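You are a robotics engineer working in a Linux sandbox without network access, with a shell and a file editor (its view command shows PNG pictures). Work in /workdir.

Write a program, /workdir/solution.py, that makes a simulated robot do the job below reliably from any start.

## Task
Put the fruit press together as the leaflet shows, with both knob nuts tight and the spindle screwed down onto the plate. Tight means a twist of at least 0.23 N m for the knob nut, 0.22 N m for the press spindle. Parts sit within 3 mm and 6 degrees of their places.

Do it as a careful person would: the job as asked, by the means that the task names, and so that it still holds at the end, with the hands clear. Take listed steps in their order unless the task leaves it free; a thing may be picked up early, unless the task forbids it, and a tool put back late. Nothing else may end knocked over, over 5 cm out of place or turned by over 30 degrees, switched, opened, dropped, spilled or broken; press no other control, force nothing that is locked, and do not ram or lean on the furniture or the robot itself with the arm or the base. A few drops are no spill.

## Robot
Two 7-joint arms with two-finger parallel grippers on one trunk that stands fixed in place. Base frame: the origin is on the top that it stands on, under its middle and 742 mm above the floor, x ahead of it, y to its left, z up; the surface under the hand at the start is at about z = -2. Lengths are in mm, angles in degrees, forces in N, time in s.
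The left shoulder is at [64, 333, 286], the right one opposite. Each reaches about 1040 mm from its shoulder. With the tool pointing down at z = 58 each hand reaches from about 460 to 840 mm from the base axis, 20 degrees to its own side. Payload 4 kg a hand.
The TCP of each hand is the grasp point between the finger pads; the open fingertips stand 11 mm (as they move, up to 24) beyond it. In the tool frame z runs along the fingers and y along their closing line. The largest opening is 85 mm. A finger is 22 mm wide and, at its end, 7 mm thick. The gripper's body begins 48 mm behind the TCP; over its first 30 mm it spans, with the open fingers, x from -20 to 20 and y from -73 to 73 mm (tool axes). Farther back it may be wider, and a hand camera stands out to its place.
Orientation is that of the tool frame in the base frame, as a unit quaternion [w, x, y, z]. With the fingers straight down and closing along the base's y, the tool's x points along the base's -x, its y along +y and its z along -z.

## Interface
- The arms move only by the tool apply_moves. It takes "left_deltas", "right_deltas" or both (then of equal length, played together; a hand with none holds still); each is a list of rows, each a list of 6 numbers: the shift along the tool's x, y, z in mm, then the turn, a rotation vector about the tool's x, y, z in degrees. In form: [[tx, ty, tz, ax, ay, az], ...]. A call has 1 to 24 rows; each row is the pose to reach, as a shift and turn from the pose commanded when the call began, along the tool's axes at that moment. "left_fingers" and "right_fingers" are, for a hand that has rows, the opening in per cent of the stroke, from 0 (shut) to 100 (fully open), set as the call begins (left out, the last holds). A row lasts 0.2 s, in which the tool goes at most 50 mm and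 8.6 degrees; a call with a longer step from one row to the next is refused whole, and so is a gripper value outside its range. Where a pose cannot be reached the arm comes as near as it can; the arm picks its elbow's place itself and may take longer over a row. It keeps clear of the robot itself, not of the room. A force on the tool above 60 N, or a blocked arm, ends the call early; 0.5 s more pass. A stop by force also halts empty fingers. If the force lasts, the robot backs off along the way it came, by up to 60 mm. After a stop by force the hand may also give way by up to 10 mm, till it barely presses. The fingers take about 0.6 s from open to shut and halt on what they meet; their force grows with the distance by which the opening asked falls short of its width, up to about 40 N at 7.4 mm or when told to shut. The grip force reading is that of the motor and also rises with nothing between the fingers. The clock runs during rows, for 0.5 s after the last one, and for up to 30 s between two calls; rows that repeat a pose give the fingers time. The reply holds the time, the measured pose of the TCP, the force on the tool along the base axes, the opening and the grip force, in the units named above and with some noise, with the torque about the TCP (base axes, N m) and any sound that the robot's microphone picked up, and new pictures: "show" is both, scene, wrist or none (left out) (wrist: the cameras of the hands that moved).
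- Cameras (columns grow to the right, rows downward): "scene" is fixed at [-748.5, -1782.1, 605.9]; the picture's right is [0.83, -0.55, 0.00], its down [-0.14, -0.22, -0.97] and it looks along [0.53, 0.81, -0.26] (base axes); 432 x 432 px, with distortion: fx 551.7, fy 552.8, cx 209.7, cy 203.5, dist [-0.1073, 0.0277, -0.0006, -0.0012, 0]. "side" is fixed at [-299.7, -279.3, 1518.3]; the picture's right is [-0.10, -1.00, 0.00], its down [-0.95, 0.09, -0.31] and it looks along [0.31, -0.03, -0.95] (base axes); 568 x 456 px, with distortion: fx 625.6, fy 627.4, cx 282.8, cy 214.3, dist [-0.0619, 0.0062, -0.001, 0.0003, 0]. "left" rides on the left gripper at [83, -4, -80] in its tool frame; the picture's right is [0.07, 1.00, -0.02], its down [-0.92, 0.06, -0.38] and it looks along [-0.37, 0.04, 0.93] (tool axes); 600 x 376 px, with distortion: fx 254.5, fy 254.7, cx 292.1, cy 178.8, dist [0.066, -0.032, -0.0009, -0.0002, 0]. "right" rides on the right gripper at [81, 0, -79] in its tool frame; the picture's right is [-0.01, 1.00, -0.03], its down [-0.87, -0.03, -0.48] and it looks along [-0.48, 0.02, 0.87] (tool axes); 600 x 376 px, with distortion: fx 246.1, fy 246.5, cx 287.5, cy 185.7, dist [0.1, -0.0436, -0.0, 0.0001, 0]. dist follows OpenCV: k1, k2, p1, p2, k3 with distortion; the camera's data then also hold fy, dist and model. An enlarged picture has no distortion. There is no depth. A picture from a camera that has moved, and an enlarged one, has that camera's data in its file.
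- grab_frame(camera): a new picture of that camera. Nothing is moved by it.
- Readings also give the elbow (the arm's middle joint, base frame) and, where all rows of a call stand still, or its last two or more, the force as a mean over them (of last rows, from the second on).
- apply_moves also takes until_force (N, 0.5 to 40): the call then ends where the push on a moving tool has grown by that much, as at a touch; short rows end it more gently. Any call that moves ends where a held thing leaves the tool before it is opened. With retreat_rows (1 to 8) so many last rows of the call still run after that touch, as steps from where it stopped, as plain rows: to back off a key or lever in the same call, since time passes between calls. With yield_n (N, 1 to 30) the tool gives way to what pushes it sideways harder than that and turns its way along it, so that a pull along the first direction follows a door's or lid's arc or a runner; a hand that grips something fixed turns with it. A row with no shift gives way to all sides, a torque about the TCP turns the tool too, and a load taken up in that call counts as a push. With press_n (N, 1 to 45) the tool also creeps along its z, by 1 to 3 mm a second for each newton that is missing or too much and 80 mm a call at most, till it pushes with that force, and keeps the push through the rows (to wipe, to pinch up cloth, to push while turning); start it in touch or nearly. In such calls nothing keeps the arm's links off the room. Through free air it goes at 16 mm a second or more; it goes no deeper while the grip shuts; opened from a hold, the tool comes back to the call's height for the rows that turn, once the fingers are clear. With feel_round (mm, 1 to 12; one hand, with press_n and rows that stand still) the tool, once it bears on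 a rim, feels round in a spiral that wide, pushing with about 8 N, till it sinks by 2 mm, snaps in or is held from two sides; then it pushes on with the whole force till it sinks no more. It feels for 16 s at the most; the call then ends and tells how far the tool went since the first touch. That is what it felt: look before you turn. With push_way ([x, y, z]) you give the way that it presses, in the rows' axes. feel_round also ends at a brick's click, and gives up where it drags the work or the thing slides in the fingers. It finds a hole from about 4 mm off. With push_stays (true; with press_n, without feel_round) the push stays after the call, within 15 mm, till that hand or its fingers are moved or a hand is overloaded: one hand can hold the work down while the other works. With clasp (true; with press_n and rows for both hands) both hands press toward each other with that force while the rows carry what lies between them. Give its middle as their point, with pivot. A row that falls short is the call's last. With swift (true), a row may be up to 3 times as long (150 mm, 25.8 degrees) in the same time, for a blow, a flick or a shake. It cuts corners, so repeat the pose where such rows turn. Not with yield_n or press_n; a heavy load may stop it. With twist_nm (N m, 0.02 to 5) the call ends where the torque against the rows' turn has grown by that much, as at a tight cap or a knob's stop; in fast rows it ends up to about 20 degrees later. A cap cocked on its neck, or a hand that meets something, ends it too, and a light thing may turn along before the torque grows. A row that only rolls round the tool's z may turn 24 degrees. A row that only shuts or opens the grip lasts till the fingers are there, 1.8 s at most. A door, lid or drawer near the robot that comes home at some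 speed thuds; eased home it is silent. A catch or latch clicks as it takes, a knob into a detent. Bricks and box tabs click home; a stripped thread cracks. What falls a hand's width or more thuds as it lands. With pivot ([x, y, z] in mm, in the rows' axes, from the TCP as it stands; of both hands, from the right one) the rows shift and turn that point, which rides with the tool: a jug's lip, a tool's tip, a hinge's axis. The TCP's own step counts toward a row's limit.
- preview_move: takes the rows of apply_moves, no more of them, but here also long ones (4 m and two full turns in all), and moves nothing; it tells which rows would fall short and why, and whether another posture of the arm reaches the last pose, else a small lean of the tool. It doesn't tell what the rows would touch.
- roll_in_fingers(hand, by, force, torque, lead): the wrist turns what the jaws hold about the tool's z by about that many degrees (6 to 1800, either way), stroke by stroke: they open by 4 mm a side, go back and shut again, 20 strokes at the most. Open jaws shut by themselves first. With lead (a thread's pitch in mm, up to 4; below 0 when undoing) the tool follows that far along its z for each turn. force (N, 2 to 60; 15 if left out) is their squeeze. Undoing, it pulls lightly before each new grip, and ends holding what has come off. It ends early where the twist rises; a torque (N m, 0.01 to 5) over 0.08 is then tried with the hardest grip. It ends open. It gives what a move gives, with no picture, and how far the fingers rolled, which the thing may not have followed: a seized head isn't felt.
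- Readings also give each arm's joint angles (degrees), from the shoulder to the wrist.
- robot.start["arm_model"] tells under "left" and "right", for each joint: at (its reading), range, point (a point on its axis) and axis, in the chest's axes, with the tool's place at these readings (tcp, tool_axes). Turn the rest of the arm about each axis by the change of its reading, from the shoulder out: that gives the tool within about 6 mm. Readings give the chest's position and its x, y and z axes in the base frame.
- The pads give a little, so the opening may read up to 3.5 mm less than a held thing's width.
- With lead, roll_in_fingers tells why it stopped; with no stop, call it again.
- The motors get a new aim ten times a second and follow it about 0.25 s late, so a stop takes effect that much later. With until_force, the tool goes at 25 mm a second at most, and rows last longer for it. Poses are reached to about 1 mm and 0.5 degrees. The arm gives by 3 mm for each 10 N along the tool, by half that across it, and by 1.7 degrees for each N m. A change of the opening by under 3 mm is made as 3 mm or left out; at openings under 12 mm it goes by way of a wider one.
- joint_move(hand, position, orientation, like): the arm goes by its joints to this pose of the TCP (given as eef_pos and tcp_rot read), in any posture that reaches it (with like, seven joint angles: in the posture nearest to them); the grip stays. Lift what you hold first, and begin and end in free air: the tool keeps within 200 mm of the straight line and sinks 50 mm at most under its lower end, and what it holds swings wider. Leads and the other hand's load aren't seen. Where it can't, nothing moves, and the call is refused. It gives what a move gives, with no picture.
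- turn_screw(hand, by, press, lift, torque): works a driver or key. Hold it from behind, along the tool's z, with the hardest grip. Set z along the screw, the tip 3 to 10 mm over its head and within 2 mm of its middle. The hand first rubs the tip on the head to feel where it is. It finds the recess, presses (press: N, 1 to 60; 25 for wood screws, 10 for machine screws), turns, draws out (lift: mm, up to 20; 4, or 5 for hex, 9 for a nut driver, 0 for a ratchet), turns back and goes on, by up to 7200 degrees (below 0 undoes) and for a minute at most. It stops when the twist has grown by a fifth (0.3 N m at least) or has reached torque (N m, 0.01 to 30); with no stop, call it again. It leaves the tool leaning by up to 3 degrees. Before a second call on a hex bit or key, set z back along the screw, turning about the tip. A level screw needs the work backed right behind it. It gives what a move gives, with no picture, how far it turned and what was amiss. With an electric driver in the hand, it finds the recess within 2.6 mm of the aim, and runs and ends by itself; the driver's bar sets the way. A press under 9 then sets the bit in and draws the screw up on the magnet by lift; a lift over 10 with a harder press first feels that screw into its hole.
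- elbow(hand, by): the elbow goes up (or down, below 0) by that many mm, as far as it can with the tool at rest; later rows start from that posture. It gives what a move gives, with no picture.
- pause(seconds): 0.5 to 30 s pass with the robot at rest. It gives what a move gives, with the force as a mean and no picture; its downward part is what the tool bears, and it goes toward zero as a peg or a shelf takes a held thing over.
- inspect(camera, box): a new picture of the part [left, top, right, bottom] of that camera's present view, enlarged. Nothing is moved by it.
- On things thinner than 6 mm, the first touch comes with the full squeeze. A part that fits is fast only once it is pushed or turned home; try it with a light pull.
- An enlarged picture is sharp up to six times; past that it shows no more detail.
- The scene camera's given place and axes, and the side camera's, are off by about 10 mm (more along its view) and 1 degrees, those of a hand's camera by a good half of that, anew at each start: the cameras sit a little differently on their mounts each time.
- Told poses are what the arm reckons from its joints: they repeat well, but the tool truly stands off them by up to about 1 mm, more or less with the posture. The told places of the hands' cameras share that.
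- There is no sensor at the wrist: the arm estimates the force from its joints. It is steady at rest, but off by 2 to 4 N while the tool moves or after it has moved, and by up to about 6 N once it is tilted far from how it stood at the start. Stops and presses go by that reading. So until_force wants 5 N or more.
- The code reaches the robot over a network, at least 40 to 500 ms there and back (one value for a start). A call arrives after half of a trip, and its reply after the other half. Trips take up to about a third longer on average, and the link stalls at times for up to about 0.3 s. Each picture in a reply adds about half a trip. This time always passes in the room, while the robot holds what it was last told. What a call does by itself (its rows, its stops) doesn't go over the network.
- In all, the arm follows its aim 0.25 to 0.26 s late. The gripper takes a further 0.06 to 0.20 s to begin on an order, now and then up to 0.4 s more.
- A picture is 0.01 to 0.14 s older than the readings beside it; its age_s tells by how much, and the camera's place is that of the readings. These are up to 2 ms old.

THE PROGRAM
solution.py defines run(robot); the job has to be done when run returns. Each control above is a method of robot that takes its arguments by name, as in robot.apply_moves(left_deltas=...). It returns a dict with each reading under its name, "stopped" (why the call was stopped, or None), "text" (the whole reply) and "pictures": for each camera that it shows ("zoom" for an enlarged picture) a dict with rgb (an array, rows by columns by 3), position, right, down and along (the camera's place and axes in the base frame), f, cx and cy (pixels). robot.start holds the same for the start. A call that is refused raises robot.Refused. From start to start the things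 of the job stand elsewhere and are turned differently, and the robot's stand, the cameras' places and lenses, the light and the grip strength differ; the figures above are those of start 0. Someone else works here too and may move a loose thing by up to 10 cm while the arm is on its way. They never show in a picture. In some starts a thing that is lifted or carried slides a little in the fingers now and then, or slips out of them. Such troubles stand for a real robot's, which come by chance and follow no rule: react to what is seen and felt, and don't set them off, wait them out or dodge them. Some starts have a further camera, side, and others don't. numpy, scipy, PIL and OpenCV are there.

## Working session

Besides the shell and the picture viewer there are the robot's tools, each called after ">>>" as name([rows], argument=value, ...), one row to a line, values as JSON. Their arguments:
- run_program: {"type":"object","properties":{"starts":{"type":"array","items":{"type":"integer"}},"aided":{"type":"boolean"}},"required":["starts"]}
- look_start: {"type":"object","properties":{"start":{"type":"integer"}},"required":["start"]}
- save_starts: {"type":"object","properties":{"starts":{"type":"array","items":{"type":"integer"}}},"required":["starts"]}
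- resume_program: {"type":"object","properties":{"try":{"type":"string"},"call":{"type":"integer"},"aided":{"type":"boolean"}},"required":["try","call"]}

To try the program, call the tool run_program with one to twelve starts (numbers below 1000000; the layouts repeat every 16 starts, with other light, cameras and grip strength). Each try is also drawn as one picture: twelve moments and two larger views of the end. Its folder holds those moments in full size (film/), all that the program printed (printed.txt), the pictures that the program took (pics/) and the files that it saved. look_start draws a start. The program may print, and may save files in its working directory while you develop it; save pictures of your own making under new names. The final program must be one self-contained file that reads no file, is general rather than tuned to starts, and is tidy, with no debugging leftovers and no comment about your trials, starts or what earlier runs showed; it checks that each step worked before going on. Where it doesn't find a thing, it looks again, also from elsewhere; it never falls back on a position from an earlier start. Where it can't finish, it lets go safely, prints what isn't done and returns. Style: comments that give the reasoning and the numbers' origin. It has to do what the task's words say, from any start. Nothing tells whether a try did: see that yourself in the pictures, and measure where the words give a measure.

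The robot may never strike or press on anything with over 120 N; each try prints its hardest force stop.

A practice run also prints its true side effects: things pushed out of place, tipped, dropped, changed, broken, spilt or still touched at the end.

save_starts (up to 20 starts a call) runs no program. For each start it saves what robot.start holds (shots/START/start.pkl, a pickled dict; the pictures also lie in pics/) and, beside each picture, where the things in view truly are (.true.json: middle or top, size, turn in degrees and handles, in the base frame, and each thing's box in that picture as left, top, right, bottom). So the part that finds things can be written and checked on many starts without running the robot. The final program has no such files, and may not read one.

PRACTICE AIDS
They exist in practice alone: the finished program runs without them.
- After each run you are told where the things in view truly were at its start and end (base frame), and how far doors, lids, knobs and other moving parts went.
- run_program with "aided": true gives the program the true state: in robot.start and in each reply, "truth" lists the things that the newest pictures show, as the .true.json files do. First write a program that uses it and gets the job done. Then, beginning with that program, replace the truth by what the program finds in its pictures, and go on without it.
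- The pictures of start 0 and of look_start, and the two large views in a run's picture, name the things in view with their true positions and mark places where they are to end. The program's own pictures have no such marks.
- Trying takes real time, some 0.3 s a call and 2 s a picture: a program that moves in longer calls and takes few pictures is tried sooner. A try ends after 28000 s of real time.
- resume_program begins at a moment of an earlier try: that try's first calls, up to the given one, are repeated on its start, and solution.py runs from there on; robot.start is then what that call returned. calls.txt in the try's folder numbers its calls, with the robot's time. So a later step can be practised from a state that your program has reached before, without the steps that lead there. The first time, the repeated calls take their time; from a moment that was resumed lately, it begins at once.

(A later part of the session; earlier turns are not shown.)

```bash
cd /workdir && ls && wc -l src/*.py && cat mk.sh
```

```text
__pycache__
dev
e.py
ed.py
mk.sh
mont.py
pics
runs
shots
solution.py
src
src_bak1
src_bak2
src_bak3
start0
truth.py
v
    92 src/10_geometry.py
    81 src/20_view.py
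   140 src/30_edges.py
    81 src/40_search.py
    57 src/50_hand.py
   356 src/60_things.py
   237 src/70_arm.py
   365 src/80_bench.py
   626 src/90_job.py
  2035 total
#!/bin/bash
# mk.sh [experiment.py] : dev build ; mk.sh final : clean build
cd /workdir
if [ "$1" = final ]; then cat src/*.py > solution.py; else cat src/*.py dev/tail.py $1 > solution.py; fi
python3 -m py_compile solution.py
```

```bash
cd /workdir && cat src/90_job.py
```

```text
# ------------------------------------------------------------------------------ fitting

# A Place tells which arms may set a thing at a pose. On its way down the thing meets its
# counterpart `gate` above that pose. A loose counterpart, the `guide`, is looked at again at the
# last moment. The fingers let go `short` above the pose, after a clockwise turn by `stroke`.
# Where nothing leads a thing to the middle of its place, the place is `roomy`.
Place = namedtuple("Place", "arms pose gate guide short stroke roomy", defaults=(0, None, 0, 0, False))
Plan = namedtuple("Plan", "cost arm grip goal")


class Fitter(Bench):
    """Takes things, sets them in and screws them tight."""

    HOVER = 70  # from this far above a grip the camera sees the thing between the fingers
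    TOUCH = 12  # N; three times the error of the force reading
    TIGHT = 0.3  # N m; what is asked, and 0.07 for the drift of the reading's zero

    def __init__(self, robot):
        super().__init__(robot)
        self.tried = Counter()

    @staticmethod
    def approach(thing, arm, grip):
        """Grips from much the same side count as one when it comes to trying another."""
        return thing, arm, round((thing.pose @ grip.pose).yaw / 60) % 6

    def plans(self, thing, place, ghosts=()):
        """All ways to take a thing and set it at a place, best first."""
        turns = range(0, 360, 360 // thing.symmetry if thing.symmetry and not place.stroke else 20)
        plans = []
        for arm in place.arms:
            obstacles, known = self.obstacles(arm, thing), {}

            def setting(pose, opening):
                key = tuple(np.round(np.r_[pose.p, 100 * pose.R[:, 0]]))
                if key not in known:
                    known[key] = self.effort(arm, pose, opening, max(place.gate + 25, self.HOVER), [*obstacles, *ghosts])
                return known[key]
            for grip in thing.grips():
                start = thing.pose @ grip.pose
                taking = (self.effort(arm, start, grip.opening, max(thing.rise + 30, self.HOVER), obstacles) + grip.cost
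                          + 4 * self.tried[self.approach(thing, arm, grip)] + 7 * self.arms.index(arm))
                for goal in map(place.pose.spun, turns if taking < np.inf else ()):
                    cost = taking + max(setting(goal.raised(place.short).spun(-angle) @ grip.pose, grip.opening)
                                        for angle in range(0, place.stroke + 1, 20))
                    if cost < np.inf:
                        spin = abs(arm.joints(goal.raised(place.short) @ grip.pose)[6] - arm.joints(start)[6])
                        plans.append(Plan(cost + spin / 200, arm, grip, goal))
        return sorted(plans, key=lambda plan: plan.cost)

    def choose(self, thing, place):
        """The best plan with a clear way to the thing and on to its place, or None."""
        checked = Counter()
        for plan in self.plans(thing, place):
            side = self.approach(thing, plan.arm, plan.grip)
            checked[side] += 1
            if checked[side] > 2:
                continue
            double, start = copy(plan.arm), thing.pose @ plan.grip.pose
            double.imagine(double.station(0), plan.grip.opening)
            if self.route(double, start.raised(self.HOVER), plan.grip.opening):
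                double.imagine(start.raised(thing.rise + 30), plan.grip.width, thing, plan.grip.pose.inverse())
                if self.route(double, plan.goal.raised(place.gate + 25) @ plan.grip.pose, plan.grip.width):
                    return plan
            self.tried[side] += 1
        return None

    def take(self, thing, plan):
        arm, grip = plan.arm, plan.grip
        self.tried[self.approach(thing, arm, grip)] += 1
        self.travel(arm, (thing.pose @ grip.pose).raised(self.HOVER), grip.opening)
        for reach, height in ((8, 38), (3, 0)):
            if not self.confirm(arm, thing, reach):
                self.refind(thing)
                raise Trouble(f"the {thing.name} had to be looked for")
            arm.go((thing.pose @ grip.pose).raised(height), 5, until_force=self.TOUCH)
        arm.trim(thing.pose @ grip.pose, 0.8)
        arm.shut(thing, grip)
        arm.load, arm.grip, arm.hold, thing.stood = thing, grip, arm.pose.inverse() @ thing.pose, thing.pose
        arm.go(arm.aim.raised(thing.rise + 30), 10)
        self.confirm_hold(arm)

    def skim(self, arm, goal):
        """Carries the load toward a goal as far as it can stay low over the table."""
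        for angles in np.linspace(arm.joints(goal), arm.angles, 20):
            over = arm.links(angles)[2]
            stop = Pose((*over.p[:2], arm.aim.p[2]), arm.aim.R).spun(over.yaw - arm.aim.yaw)
            if apart(stop.p, arm.aim.p) < 60:
                break
            if arm.strain(stop) < np.inf and self.gaps(arm, stop, arm.opening, self.obstacles(arm)).min() > 35:
                double = copy(arm)
                double.imagine(stop, arm.opening, arm.load, arm.hold)
                if self.route(arm, stop, arm.opening, low=True) and self.route(double, goal, arm.opening):
                    self.travel(arm, stop, low=True)
                    break

    def put(self, arm, place):
        """Sets the load in and lets go. If it catches on a rim, it is lifted and tried again,
        first as it is then seen, next a little to each side, and most of all along the line of sight."""
        thing, guide = arm.load, place.guide or Thing(Pose())
        seat = guide.pose.inverse() @ place.pose

        def above(height):
            return (guide.pose @ seat).raised(height) @ arm.hold.inverse()
        if thing.tumbles:
            self.skim(arm, above(place.gate + 25))
        self.travel(arm, above(place.gate + 25))
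        self.confirm_hold(arm)
        for along, across in ((0, 0), (0, 0), (1.3, 0), (-1.3, 0), (0, 1), (0, -1), (2.6, 0), (-2.6, 0)):
            arm.go(above(place.gate + 4), 6)
            if place.guide:
                self.confirm(arm, guide)
            self.confirm_hold(arm)
            arm.trim(above(place.gate + 4).shifted(thing.play * turn(z=arm.aim.yaw) @ (along, across, 0)))
            if (self.catch if place.stroke else self.sink)(arm, place._replace(pose=guide.pose @ seat)):
                self.release(arm, arm.grip.opening)
                thing.pose = upright((*(guide.pose @ seat).p[:2], thing.pose.p[2] if place.stroke else
                                      (guide.pose @ seat).p[2]), thing.pose.yaw)
                return
        raise Trouble(f"the {thing.name} doesn't go in")

    def sink(self, arm, place):
        """Lowers the load till it bears on something; True if that is as deep as it should be."""
        def height():
            return arm.load.pose.p[2] - place.pose.p[2] - place.short
        arm.follow(arm.way(arm.aim.raised(-height() - 5), 3), until_force=self.TOUCH)
        if height() < arm.load.slack:
            self.confirm_hold(arm)  # it might have stayed on the rim while the fingers slid on
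        if height() >= arm.load.slack:
            return False
        if place.roomy:  # the arm gives sideways as it bears down
            arm.trim(place.pose.raised(height() + 1) @ arm.hold.inverse())
        return True

    def catch(self, arm, place):
        """Drops a thread into its lead-in and turns it under a light push; True if it then
        holds against a pull."""
        thing, start = arm.load, arm.aim
        push = dict(press_n=8, push_way=(-arm.aim.R[2]).tolist())
        arm.follow([arm.aim] * int(5 + 3 * place.gate), **push)
        axis, step = Pose(place.pose.p), 20 if start.lean > 179.9 else 8
        turns = [axis.spun(-angle) @ axis.inverse() for angle in np.linspace(0, place.stroke, 2 + place.stroke // step)]
        arm.follow([about @ arm.aim for about in turns[1:]], **push)
        # The push has left the robot's aim about 3 mm too deep, so 8 mm up pull with some 15 N.
        depth = arm.pose.p[2]
        arm.follow([arm.aim.raised(z) for z in (2, 4, 6, 8, 8, 8)])
        if arm.pose.p[2] < depth + 2:
            return True
        arm.go(turns[-1] @ start, 4)
        arm.follow([about @ start for about in turns[::-1]])
        return False

    def release(self, arm, opening):
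        arm.load = None
        arm.set_fingers(opening)
        arm.go(arm.aim.raised(self.HOVER), 12)

    def stopovers(self, thing):
        """Places to set a thing down meanwhile. A stave stands only in the rack. The table is
        known to be bare only between the parts of the kit and right beside the thing."""
        if isinstance(thing, (Stave, Spindle)):
            seats = [other.stood for other in self.things if type(other) is type(thing)
                     and self.vacant(other.stood.p, *(t for t in self.things if type(t) is not type(thing)))]
            return [Place(self.arms, seat.spun(angle), thing.rise - 10) for seat in [thing.pose] + seats for angle in (0, 180)]
        grid = np.vstack([self.between[::4], *[upright((*thing.pose.p[:2], self.table), angle)([(25, 0, 0), (50, 0, 0)])
                                               for angle in range(0, 360, 30)]])
        options = []
        for yaw in range(0, 360 // thing.symmetry, 30) if thing.symmetry else [0]:
            cover = grid[:, None] + upright((0, 0, 0), yaw)(np.vstack([thing.rims() * (k, k, 0) for k in (0, 0.5, 1)])[::2])
            room = np.min([other.distance(cover).min(1) for other in self.obstacles(self.arms[0], thing)], axis=0)
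            worth = np.minimum(room, 40) - np.abs(np.linalg.norm(grid - self.arms[0].foot, axis=1) - 420) / 10
            free = room > 8
            while free.any():
                best = np.flatnonzero(free)[worth[free].argmax()]
                options.append((worth[best], upright(grid[best], yaw)))
                free &= apart(grid, grid[best]) > 60
        return [Place(self.arms, pose) for _, pose in sorted(options, key=lambda option: -option[0])]

    def carry(self, thing, place):
        """Brings a thing to a place, by way of a stopover if no grip suits both ends."""
        plan, double = self.choose(thing, place), copy(thing)
        for stopover in () if plan else self.stopovers(thing):
            double.pose = stopover.pose
            if self.choose(double, place) and self.choose(thing, stopover):
                self.carry(thing, stopover)
                plan = self.choose(thing, place)
                break
        if not plan:
            raise Trouble(f"no grip on the {thing.name} suits its place")
        self.take(thing, plan)
        self.put(plan.arm, place._replace(pose=plan.goal))
        return plan.arm

    def arrived(self, thing, pose):
        """Whether a thing is at a pose already. A lost one is looked for there, then all round."""
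        last = thing.pose
        if thing.lost and apart(last.p, pose.p) < 15:
            thing.pose = upright(pose.p, last.yaw)
            arm, poses = self.lookouts(pose.p + thing.height * UP, 260)
            self.travel(arm, poses[0], STROKE)
            thing.lost = not self.confirm(arm, thing, 4)
        if thing.lost:
            thing.pose = upright((*last.p[:2], thing.stood.p[2]), last.yaw)
            self.refind(thing)
            thing.lost = False
        return apart(thing.pose.p, pose.p) < 15

    def install(self, thing, place):
        """Brings a thing to its place, unless it is already there, and sees that it sits there."""
        if not self.arrived(thing, place.pose) and not self.confirm(self.carry(thing, place), thing, 4):
            thing.lost = True
            raise Trouble(f"the {thing.name} isn't seen in its place")

    def tighten(self, thing, seat):
        """Screws a caught thread down to the height `seat` in half turns, and tight."""
        arm, pitch, idle = self.arms[0], thing.PITCH * self.scale, []
        grip = min(thing.grips(), key=lambda grip: (grip.cost, abs(grip.pose.yaw)))
        azimuth = bearing(thing.pose.p - arm.foot)
        for stroke in range(30):
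            # Each stroke ends with the camera a quarter turn clockwise from the arm's plane.
            angle = 150 + wrap(thing.pose.yaw - azimuth - 60, 180) if thing.symmetry or stroke else 180
            thing.pose = upright(thing.pose.p, azimuth - 90 + angle)
            # A stop comes 0.25 s late, so the last stretch is turned slowly. Rolling makes the
            # elbow drift, and only rolling back at the same rate undoes that.
            step = 22.5 if thing.pose.p[2] - pitch * angle / 360 > seat + 1.5 else 5
            if stroke == 0 or abs(arm.angles[2]) > 135:
                self.travel(arm, (thing.pose @ grip.pose).raised(38), grip.opening)
            else:
                arm.roll(30 - (thing.pose.yaw - arm.aim.yaw + 30) % 360, step)
            pose, seen = self.measure(arm, thing, (0, 0, 1.5, 0, 0, 3 * bool(thing.symmetry)), 4)
            if seen > self.SEEN:
                thing.pose = pose
            arm.go(thing.pose @ grip.pose, 6)
            idle = idle or [arm.torque[2]]
            arm.shut(thing, grip)
            start, tight = arm.pose.yaw, False
            if arm.roll(angle, step, pitch, twist_nm=0.4):
                tight = self.bites(arm, thing, np.median(idle))
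            else:
                idle.append(arm.torque[2])  # what a free-running thread reads
            turned = (start - arm.pose.yaw + 30) % 360 - 30
            thing.pose = thing.pose.spun(-turned).raised(-pitch * turned / 360)
            if tight:
                self.release(arm, grip.opening)
                if thing.pose.p[2] > seat + 3:
                    raise Trouble(f"the {thing.name} is fast {thing.pose.p[2] - seat:.0f} mm above its seat")
                return
            arm.set_fingers(grip.opening)
            if thing.DUCK:
                arm.go(arm.aim.raised(thing.DUCK), 16)
        raise Trouble(f"the {thing.name} doesn't come tight")

    def bites(self, arm, thing, idle):
        """Turns on in small steps; True once the mean of the latest twists is above TIGHT
        by twice its standard error."""
        twists = []
        for _ in range(25):
            arm.follow([arm.aim @ upright((0, 0, 0), thing.CREEP)] * 2)
            twists.append(arm.torque[2] - idle)
            if any(np.mean(twists[-n:]) > self.TIGHT + 2 * thing.SCATTER / np.sqrt(n) for n in range(3, len(twists) + 1)):
                print('twists', np.array(twists))
                return True
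        return False

    def back_off(self):
        """Puts back what a hand still holds, and brings the hands up into free air."""
        for arm in self.arms:
            if not arm.load and not arm.parked:
                arm.set_fingers(max(arm.opening + 8, 20))
            higher = arm.aim.raised(30 if arm.load else self.HOVER)
            if arm.aim.p[2] < 350 and arm.strain(higher) < np.inf:
                arm.go(higher, 6)
            if arm.load:
                self.put(arm, Place([arm], arm.load.stood, arm.load.rise - 10))

    def let_go(self):
< truncated lines 277-372 >
...a point."""
        arm = self.arms[0]
        self.travel(arm, self.handiest(arm, [arm.facing(point, distance, yaw) for yaw in range(0, 360, 15)], STROKE), STROKE)

    def set_hoop(self):
        """The inner finger meets the staves' tops when the hoop has only just passed their
        bevels, so it is let go there."""
        seat = self.ring.at(z=self.SHOULDERS)
        if not self.arrived(self.hoop, seat):
            self.carry(self.hoop, Place(self.arms, seat, (Stave.TOP - Stave.SHOULDER) * self.scale, short=25 * self.scale))
        self.true_basket(1.0)

    def true_basket(self, first_leeway):
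        """The hoop is a push fit, and the loose staves let it tip. So its highest side is pressed
        down, harder if need be, and hoop and ring are brought to the middle, by turns."""
        arm, hoop, ring = self.arms[0], self.hoop, self.ring
        seat, force, wipe, pinch = self.press.at(z=Press.FLOOR + self.SHOULDERS), 24, False, False
        ring.filled, slots = True, [Ring.SLOTS * self.scale * heading(angle) for angle in self.SLOTS]
        # Of the 3 mm that are allowed; a stave's top may be off by twice as much as its middle.
        for leeway, lean in np.linspace((first_leeway, 2.5), (2.0, 5.0), 18):
            self.see_basket(arm, seat)
            height, slope = hoop.pose.p[2] - seat.p[2], -hoop.radius * hoop.pose.R[:2, 2]
            middle = upright((*ring.pose.p[:2], seat.p[2]), ring.pose.yaw)
            astray, adrift = apart(hoop.pose.p, middle.p), max(apart(middle(slot), seat(slot)) for slot in slots)
            print('hoop', hoop.pose.p - seat.p, slope, (ring.pose.p - seat.p)[:2], round(ring.pose.yaw - seat.yaw, 1))
            if height + np.linalg.norm(slope) > 2.5:
                self.press_hoop(arm, middle, bearing(slope), force)
                force = min(force + 6, 40)
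            elif height - np.linalg.norm(slope) < -3:
                self.pinch_basket(arm, middle, bearing(slope), rock=4)
            elif max(adrift, 0.72 * astray, apart(hoop.pose.p, seat.p) - 0.4) < leeway:
                top, plumb = self.leaning_stave(arm)
                print('lean', top - plumb, round(wrap(bearing(top - middle.p) - middle.yaw)))
                if apart(top, plumb) < lean:
                    return
                side = bearing(top - middle.p)
                pinch = not pinch and abs(wrap(side - middle.yaw, 180)) < 70  # the posts leave no room for it
                if pinch:
                    self.pinch_basket(arm, middle, side)
                else:
                    self.wipe_stave(arm, top, plumb)
            elif 0.72 * astray < leeway:  # ring and hoop share what is left between them
                self.centre_basket(arm, seat.shifted((middle.p - hoop.pose.p) * (0.3, 0.3, 0)))
            else:
                wipe = not wipe and astray < 3.8 * self.scale  # beyond that, it hangs over the shoulders
                if wipe:
                    self.wipe_hoop(arm, middle)
                else:
                    self.pinch_basket(arm, middle, bearing(middle.p - hoop.pose.p))
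        raise Trouble("the hoop doesn't settle on the staves' shoulders")

    def see_basket(self, arm, seat):
        """The hoop's tilt takes views from all round, and so does what shows of the ring."""
        self.overlook(seat.p, 270)
        self.hoop.pose, stances = seat, [arm.aim.shifted(55 * heading(seat.yaw + a)) for a in (0, 120, 240)]
        guesses = [(*(aside * heading(a))[:2], z, *(tip * heading(a + 90))) for z in (-3, 8, 19)
                   for aside, tip, a in [(0, 0, 0), *product([6], (2, 12), self.SLOTS)]]
        pose, seen = self.measure(arm, self.hoop, (3, 3, 6, 5, 5, 0), 6, seat, np.array(guesses), stances)
        if seen < self.SEEN:
            raise Trouble("the hoop isn't seen round the staves")
        self.hoop.pose, self.ring.pose = pose, self.press.at(z=Press.FLOOR)
        self.ring.pose, seen = self.measure(arm, self.ring, (2, 2, 0.3, 0, 0, 2), 5, stances=stances[::-1])
        if seen < 0.75 * self.SEEN:  # much of it lies in deep shade
            raise Trouble("the ring isn't seen under the staves")

    def leaning_stave(self, arm):
        """The top of the stave that leans most, and where it would be if that stood plumb."""
        tops, leans = [], np.array([(0, 0, 0, 0, outward, 0) for outward in (0, -2, -4, 2)])
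        for stave, angle in zip(self.staves, self.SLOTS):
            stave.pose = self.slot(angle).pose
            pose, seen = self.measure(arm, stave, (0.3, 0.3, 0.5, 1.5, 1.5, 1.5), 5, guesses=leans)
            tops.append([p(stave.height * UP) for p in (pose if seen > self.SEEN else stave.pose, stave.pose)])
        return max(tops, key=lambda pair: apart(*pair))

    @contextmanager
    def touching(self, arm, poses, opening, dislikes=0.0):
        """Holds the fingertips just over the handiest of these poses, gives that pose, and
        afterwards lifts them straight off."""
        touch = self.handiest(arm, poses, opening, dislikes)
        self.travel(arm, touch.raised(50), opening)
        arm.go(touch.raised(10), 12)
        yield touch
        print('pressed', round(wrap(bearing(touch.p - self.ring.pose.p) - self.ring.pose.yaw)), arm.pose.p - touch.p, arm.force)
        for _ in range(2):  # the first time, the rows count from an aim that is still too deep
            arm.follow(arm.way(Pose((*arm.pose.p[:2], touch.p[2] + 50), touch.R), 10))

    def astride(self, arm, side):
        """Touching the hoop's rim, astride the stave that is nearest to a side."""
        hoop, opening, poses, dislikes = self.hoop, 34 * self.scale + 5, [], []
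        for slot, half in product(self.ring.pose.yaw + np.array(self.SLOTS), (0, 180)):
            # From 53 outward, the fingertips cover the rim and miss the corners of the next staves.
            rim = hoop.pose(hoop.pose.R.T @ heading(slot) * (53, 53, 0) * self.scale + hoop.height * UP)
            poses.append(Pose(rim + 11 * heading(slot) + fingertip(opening) * UP, hand_axes(slot + half)))
            dislikes.append(abs(wrap(slot - side)))
        return self.touching(arm, poses, opening, dislikes)

    def press_hoop(self, arm, middle, side, force):
        """The fingertips draw the hoop to the middle on the way down, or its far side would miss the shoulders."""
        with self.astride(arm, side) as touch:
            drop = touch.p[2] - fingertip(arm.opening) - self.hoop.height - middle.p[2]
            drawn = touch.shifted((middle.p - self.hoop.pose.p) * (1, 1, 0) * np.clip(drop / 10, 0, 1))
            corners = [arm.aim, touch.raised(-1), drawn.raised(-2 - max(drop, 0) / 3),
                       drawn.raised(-drop - 0.3 * force)]  # the arm gives by 0.3 mm a newton
            arm.follow([pose for a, b in zip(corners, corners[1:]) for pose in arm.way(b, 2.5, a)], until_force=force)

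    @staticmethod
    def wipe(arm, touch, way, force):
        """Bears down, and then along a way. Friction holds the hand back, so the aim is moved on
        by what is still missing."""
        arm.go(touch.raised(2), 12)
        arm.follow([arm.aim] * 6, press_n=force)
        for _ in range(5):
            miss = (touch.p + way - arm.pose.p) * (1, 1, 0)
            if np.linalg.norm(miss) < 0.5:
                break
            arm.follow([arm.aim.shifted(share * miss) for share in (0.2, 0.4, 0.6, 0.8, 0.8)], press_n=force)

    def wipe_hoop(self, arm, middle):
        """Holds down the side that stands out and wipes it inward, 1 mm further for the staves' play."""
        way = (middle.p - self.hoop.pose.p) * (1, 1, 0)
        with self.astride(arm, bearing(-way)) as touch:
            self.wipe(arm, touch, way + unit(way), 15)

    def wipe_stave(self, arm, top, plumb):
        """The hoop's friction may keep a stave aslant, so the shut fingers wipe its top into place."""
        poses = [Pose(top - slanted(fingertip(0), yaw, tilt), hand_axes(yaw, tilt))
                 for yaw, tilt in product(range(0, 360, 15), (0, -15, 15))]
        with self.touching(arm, poses, 0, [180 - pose.lean for pose in poses]) as touch:
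            self.wipe(arm, touch, (plumb - top) * (1, 1, 0), 15)

    def pinch_basket(self, arm, middle, side, rock=0):
        """Pinching a stave against the hoop stands both upright in the hand's middle.
        Rocking it outward in its slot lifts the hoop's far side over the shoulders."""
        slots = [(slot, half) for slot in self.SLOTS if slot % 180 != 90 for half in (90, -90)]  # not at the posts
        grips = [self.hoop.pinch(55.1 * heading(slot) + 6 * UP, slot + half, 0, 14.2, 26) for slot, half in slots]
        goal = self.handiest(arm, [middle @ grip.pose for grip in grips], grips[0].opening,
                             [abs(wrap(middle.yaw + slot - side)) for slot, _ in slots])
        self.travel(arm, goal.raised(self.HOVER), grips[0].opening)
        arm.go(goal, 5, until_force=self.TOUCH)
        arm.trim(goal)
        arm.set_fingers(0)
        if rock:
            tenon = self.slot(bearing(goal.p - middle.p) - middle.yaw).pose.raised(Stave.TENON * self.scale)
            arm.follow([tenon @ Pose(R=turn(y=rock * share)) @ tenon.inverse() @ arm.aim
                        for share in np.minimum(np.r_[1:8, 7:-1:-1, 0] / 4, 1)])
        print('pinched', round(wrap(bearing(goal.p - middle.p) - middle.yaw)), rock, arm.pose.p - goal.p, arm.opening, arm.force)
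        self.release(arm, grips[0].opening)

    def centre_basket(self, arm, seat):
        """The ring has more play in the pan than is allowed, so it is slid to the middle by its tab.
        Where the leaflet leaves no room for that, a stave pulls it along, further by its play."""
        ring, way = self.ring, (seat.p - self.ring.pose.p) * (1, 1, 0)
        grips = [ring.pinch((94, 0, 13), yaw, tilt, 22, 14) for yaw in (0, 180) for tilt in range(-20, 21, 5)]
        try:
            goal = self.handiest(arm, [ring.pose @ grip.pose for grip in grips], grips[0].opening,
                                 [grip.cost for grip in grips], [ring])
        except Trouble:
            self.pinch_basket(arm, seat.shifted(Stave.play * unit(way)), bearing(way))
            return
        self.travel(arm, goal.raised(self.HOVER), grips[0].opening)
        arm.go(goal, 5, until_force=self.TOUCH)
        arm.trim(goal)
        arm.shut(ring, grips[0])
        print('pinched', 'tab', arm.pose.p - goal.p, arm.opening, arm.force)
        middle = arm.pose.inverse()(ring.pose.p)
        goal = upright(ring.pose.p + way, seat.yaw) @ ring.pose.inverse() @ arm.pose
        for _ in range(6):  # joints and ring stick, so the aim is moved on by what is still missing
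            if max(apart(goal.p, arm.pose.p), apart(goal(middle), arm.pose(middle))) < 0.3:
                break
            skew = turn_vector(goal.R @ arm.pose.R.T)[2]
            arm.follow([arm.aim.shifted(0.7 * (goal.p - arm.pose.p)).spun(0.7 * skew)] * 2)
        self.release(arm, grips[0].opening)

    def set_plate(self):
        """The plate has play in the basket, so it is set again until it is under the spindle."""
        arm, place = self.arms[0], self.on_axis(Press.FLOOR + Ring.TOP, Stave.TOP - Stave.TENON, roomy=True)
        for leeway in np.linspace(1.0, 2.0, 5):
            if self.arrived(self.plate, place.pose):
                self.plate.pose = Pose((*self.plate.pose.p[:2], place.pose.p[2]))
                self.true_basket(1.6)  # it may have brushed the staves
                seen = self.pinpoint(self.plate, partial(arm.facing, place.pose.p, 300))
                print('plate', seen, self.plate.pose.p - place.pose.p)
                if seen and apart(self.plate.pose.p, place.pose.p) < leeway:
                    return
            self.carry(self.plate, place)
        raise Trouble("the plate doesn't stay in the basket's middle")

    def set_beam(self):
        self.install(self.beam, self.on_axis(Press.SHOULDER, Press.STUD - Press.SHOULDER))

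    def screw(self, thing, mouth, seat):
        """Starts a thread at its mouth, unless it is already there, and runs it down to a seat."""
        lead_in = thing.LEAD_IN * self.scale
        if not self.arrived(thing, mouth.raised(-lead_in)):
            self.carry(thing, Place(self.arms[:1], mouth.raised(-lead_in), lead_in, stroke=180))
        self.tighten(thing, seat.p[2])

    def set_nut(self, number):
        nut, mouth = self.nuts[number], self.studs[number].pose
        for _ in range(6):
            if self.arrived(nut, mouth.raised(-Nut.LEAD_IN)) or self.stands_upright(nut):
                self.screw(nut, mouth, self.press.at(z=Press.SHOULDER + Beam.TOP))
                return
            self.tip_up(nut)
        raise Trouble("the knob nut doesn't come to stand upright")

    def stands_upright(self, nut):
        """Only from aslant does an overturned nut differ from an upright one."""
        (arm, poses), views = self.lookouts(nut.pose.p, 200, 45), []
        for pose in poses:
            self.travel(arm, pose, STROKE)
            views.append(arm.zoom(nut.pose(nut.rims()), 15))
        if not (views and self.recognise(nut, views)):
            nut.lost = True
            raise Trouble("the knob nut has to be looked for")
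        nut.lay(nut.roll or None)
        return not nut.roll

    def tip_up(self, nut):
        """Sets an overturned nut on its side, and one that lies on its side aslant by 35 degrees,
        from where it rocks onto its boss. The hand can't lean far enough to do both at once."""
        lean = nut.rolled(90 if nut.roll == 180 else 35) @ nut.rolled(nut.roll).inverse()
        places = [place._replace(pose=place.pose @ Pose(self.scale * lean.p, lean.R)) for place in self.stopovers(nut)]
        for place in places + places[:1]:  # if none suits, the best one is reached by a stopover
            nut.pose = nut.pose.spun(0 if nut.symmetry else 50)  # an overturned one may be tipped any way
            if self.choose(nut, place):
                break
        self.carry(nut, place)
        nut.lost = True

    def set_spindle(self):
        self.screw(self.spindle, self.press.at(z=Press.SHOULDER + Beam.BUSH),
                   self.press.at(z=Press.FLOOR + Ring.TOP + Plate.TOP))

    def work(self, name, step, tries=6):
        """Tries a step until it has worked; False if it never does."""
        for number in range(tries):
            try:
                if number:
                    self.back_off()
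                step()
                return True
            except (Trouble, self.robot.Refused) as trouble:
                print(f"Trouble with {name}: {trouble}")
        return False


def run(robot):
    job = Job(robot)
    steps = job.steps()
    while steps and job.work(*steps[0]):
        del steps[0]
    if not job.work("clearing the hands", job.back_off, 1):
        job.work("letting go", job.let_go, 1)
    print("Not done: " + ", ".join(name for name, _ in steps) if steps else "The press is put together and tight.")
```

```bash
cd /workdir && sed -n 274,375p src/90_job.py
```

```text
                self.put(arm, Place([arm], arm.load.stood, arm.load.rise - 10))

    def let_go(self):
        """Lowers what could not be put anywhere until it rests, so that it doesn't fall."""
        for arm in self.arms:
            if arm.load:
                arm.follow(arm.way(arm.aim.raised(self.table - arm.load.pose.p[2]), 5), until_force=self.TOUCH)
                self.release(arm, arm.grip.opening)


# ------------------------------------------------------------------------------ the job

class Job(Fitter):
    """The leaflet's steps. Each may be called again after it has run into trouble."""

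    # The slot at the tab comes first. Those next to the posts follow while there is still
    # room for the fingers beside them.
    SLOTS = (0, 90, 270, 180, 45, 315, 135, 225)
    SHOULDERS = Ring.TOP + Stave.SHOULDER - Stave.TENON  # their height above the ring's foot

    def steps(self):
        return [("finding the parts", self.lay_out), ("the stave ring", self.set_ring),
                *[(f"stave {number + 1}", partial(self.set_stave, number)) for number in range(8)],
                ("the hoop", self.set_hoop), ("the plate", self.set_plate), ("the beam", self.set_beam),
                *[(f"knob nut {number + 1}", partial(self.set_nut, number)) for number in range(2)],
                ("the spindle", self.set_spindle)]

    def lay_out(self):
        self.survey()
        self.find_leaflet()
        self.gauge_posts()
        self.ring, self.beam, self.plate, self.hoop, rack, block = map(self.find, (Ring, Beam, Plate, Hoop, Rack, Block))
        self.staves = [Stave(rack.at(*seat), self.scale) for seat in Rack.SEATS]
        self.things += self.staves
        self.nuts = [self.find(Nut), self.find(Nut)]
        self.spindle = self.find(Spindle, lambda points: block.distance(points) < -32 * self.scale, 6)
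        self.map_table()

    def gauge_posts(self):
        """The two studs fix the press's place, the table's height and the kit's scale far better
        than the views from afar do."""
        arm, poses = self.lookouts(self.press.pose.p, 400)
        for pose in poses:
            self.travel(arm, pose, STROKE)
            if self.confirm(arm, self.press, 8):
                break
        else:
            raise Trouble("the press base isn't where it seemed to be")
        self.studs = [Stud(self.press.at(0, y, Press.STUD), self.scale) for y in Press.POSTS]
        for stud in self.studs:
            if not self.pinpoint(stud, lambda yaw: Pose(stud.pose.p + 35 * UP, hand_axes(yaw))):
                raise Trouble("a post's stud isn't seen")
        first, second = (stud.pose.p for stud in self.studs)
        scale = apart(first, second) / np.ptp(Press.POSTS)
        print('studs', first, second, scale, self.table, self.scale)
        if abs(scale - self.scale) > 0.02 or abs(first[2] - second[2]) > 1.2:
            raise Trouble("the studs, as they are seen, wouldn't suit the beam")
        self.scale = self.press.scale = scale
        self.press.pose = upright((first + second) / 2 - Press.STUD * scale * UP, bearing(second - first) - 90)
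        self.table = self.press.pose.p[2]

    def on_axis(self, z, gate, **more):
        """A place on the press's axis. Only the main arm has measured where that is."""
        return Place(self.arms[:1], self.press.at(z=z), gate * self.scale, **more)

    def slot(self, angle):
        pose = self.ring.at(*Ring.SLOTS * heading(angle)[:2], Ring.TOP - Stave.TENON, angle)
        return Place(self.arms, pose, Stave.TENON * self.scale, self.ring)

    def set_ring(self):
        place = self.on_axis(Press.FLOOR, Press.RIM - Press.FLOOR, roomy=True)
        self.install(self.ring, place._replace(arms=self.arms))  # the pan has play enough for either arm

    def sort_staves(self, first):
        """Shares the staves that are left out to the free slots so that the wrists have the
        easiest time. One that no grip suits as yet waits for its neighbours to go."""
        staves, places = self.staves[first:], [self.slot(angle) for angle in self.SLOTS[first:]]
        ghosts = [Stave(place.pose, self.scale) for place in places]
        costs = [[min([plan.cost for plan in self.plans(stave, place, ghosts[:number])], default=500 - 20 * number)
                  for stave in staves] for number, place in enumerate(places)]
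        self.staves[first:] = [staves[index] for index in linear_sum_assignment(costs)[1]]

    def set_stave(self, number):
        place = self.slot(self.SLOTS[number])
        if not self.arrived(self.staves[number], place.pose):
            self.sort_staves(number)
        self.install(self.staves[number], place)

    def handiest(self, arm, poses, opening, dislikes=0.0, touched=None):
        """The one of these poses that the arm takes most easily from where it is."""
        obstacles = self.obstacles(arm, *(touched or [self.hoop, *self.staves]))
        costs = np.array([self.effort(arm, pose, opening, 0, obstacles) for pose in poses]) + dislikes
        if min(costs) == np.inf:
            raise Trouble("the hand has no room over the press")
        return poses[np.argmin([cost if cost == np.inf else cost + abs(arm.joints(pose)[6] - arm.angles[6]) / 50
                                for cost, pose in zip(costs, poses)])]

    def overlook(self, point, distance):
        """Brings the main arm's camera straight above a point."""
        arm = self.arms[0]
        self.travel(arm, self.handiest(arm, [arm.facing(point, distance, yaw) for yaw in range(0, 360, 15)], STROKE), STROKE)
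```

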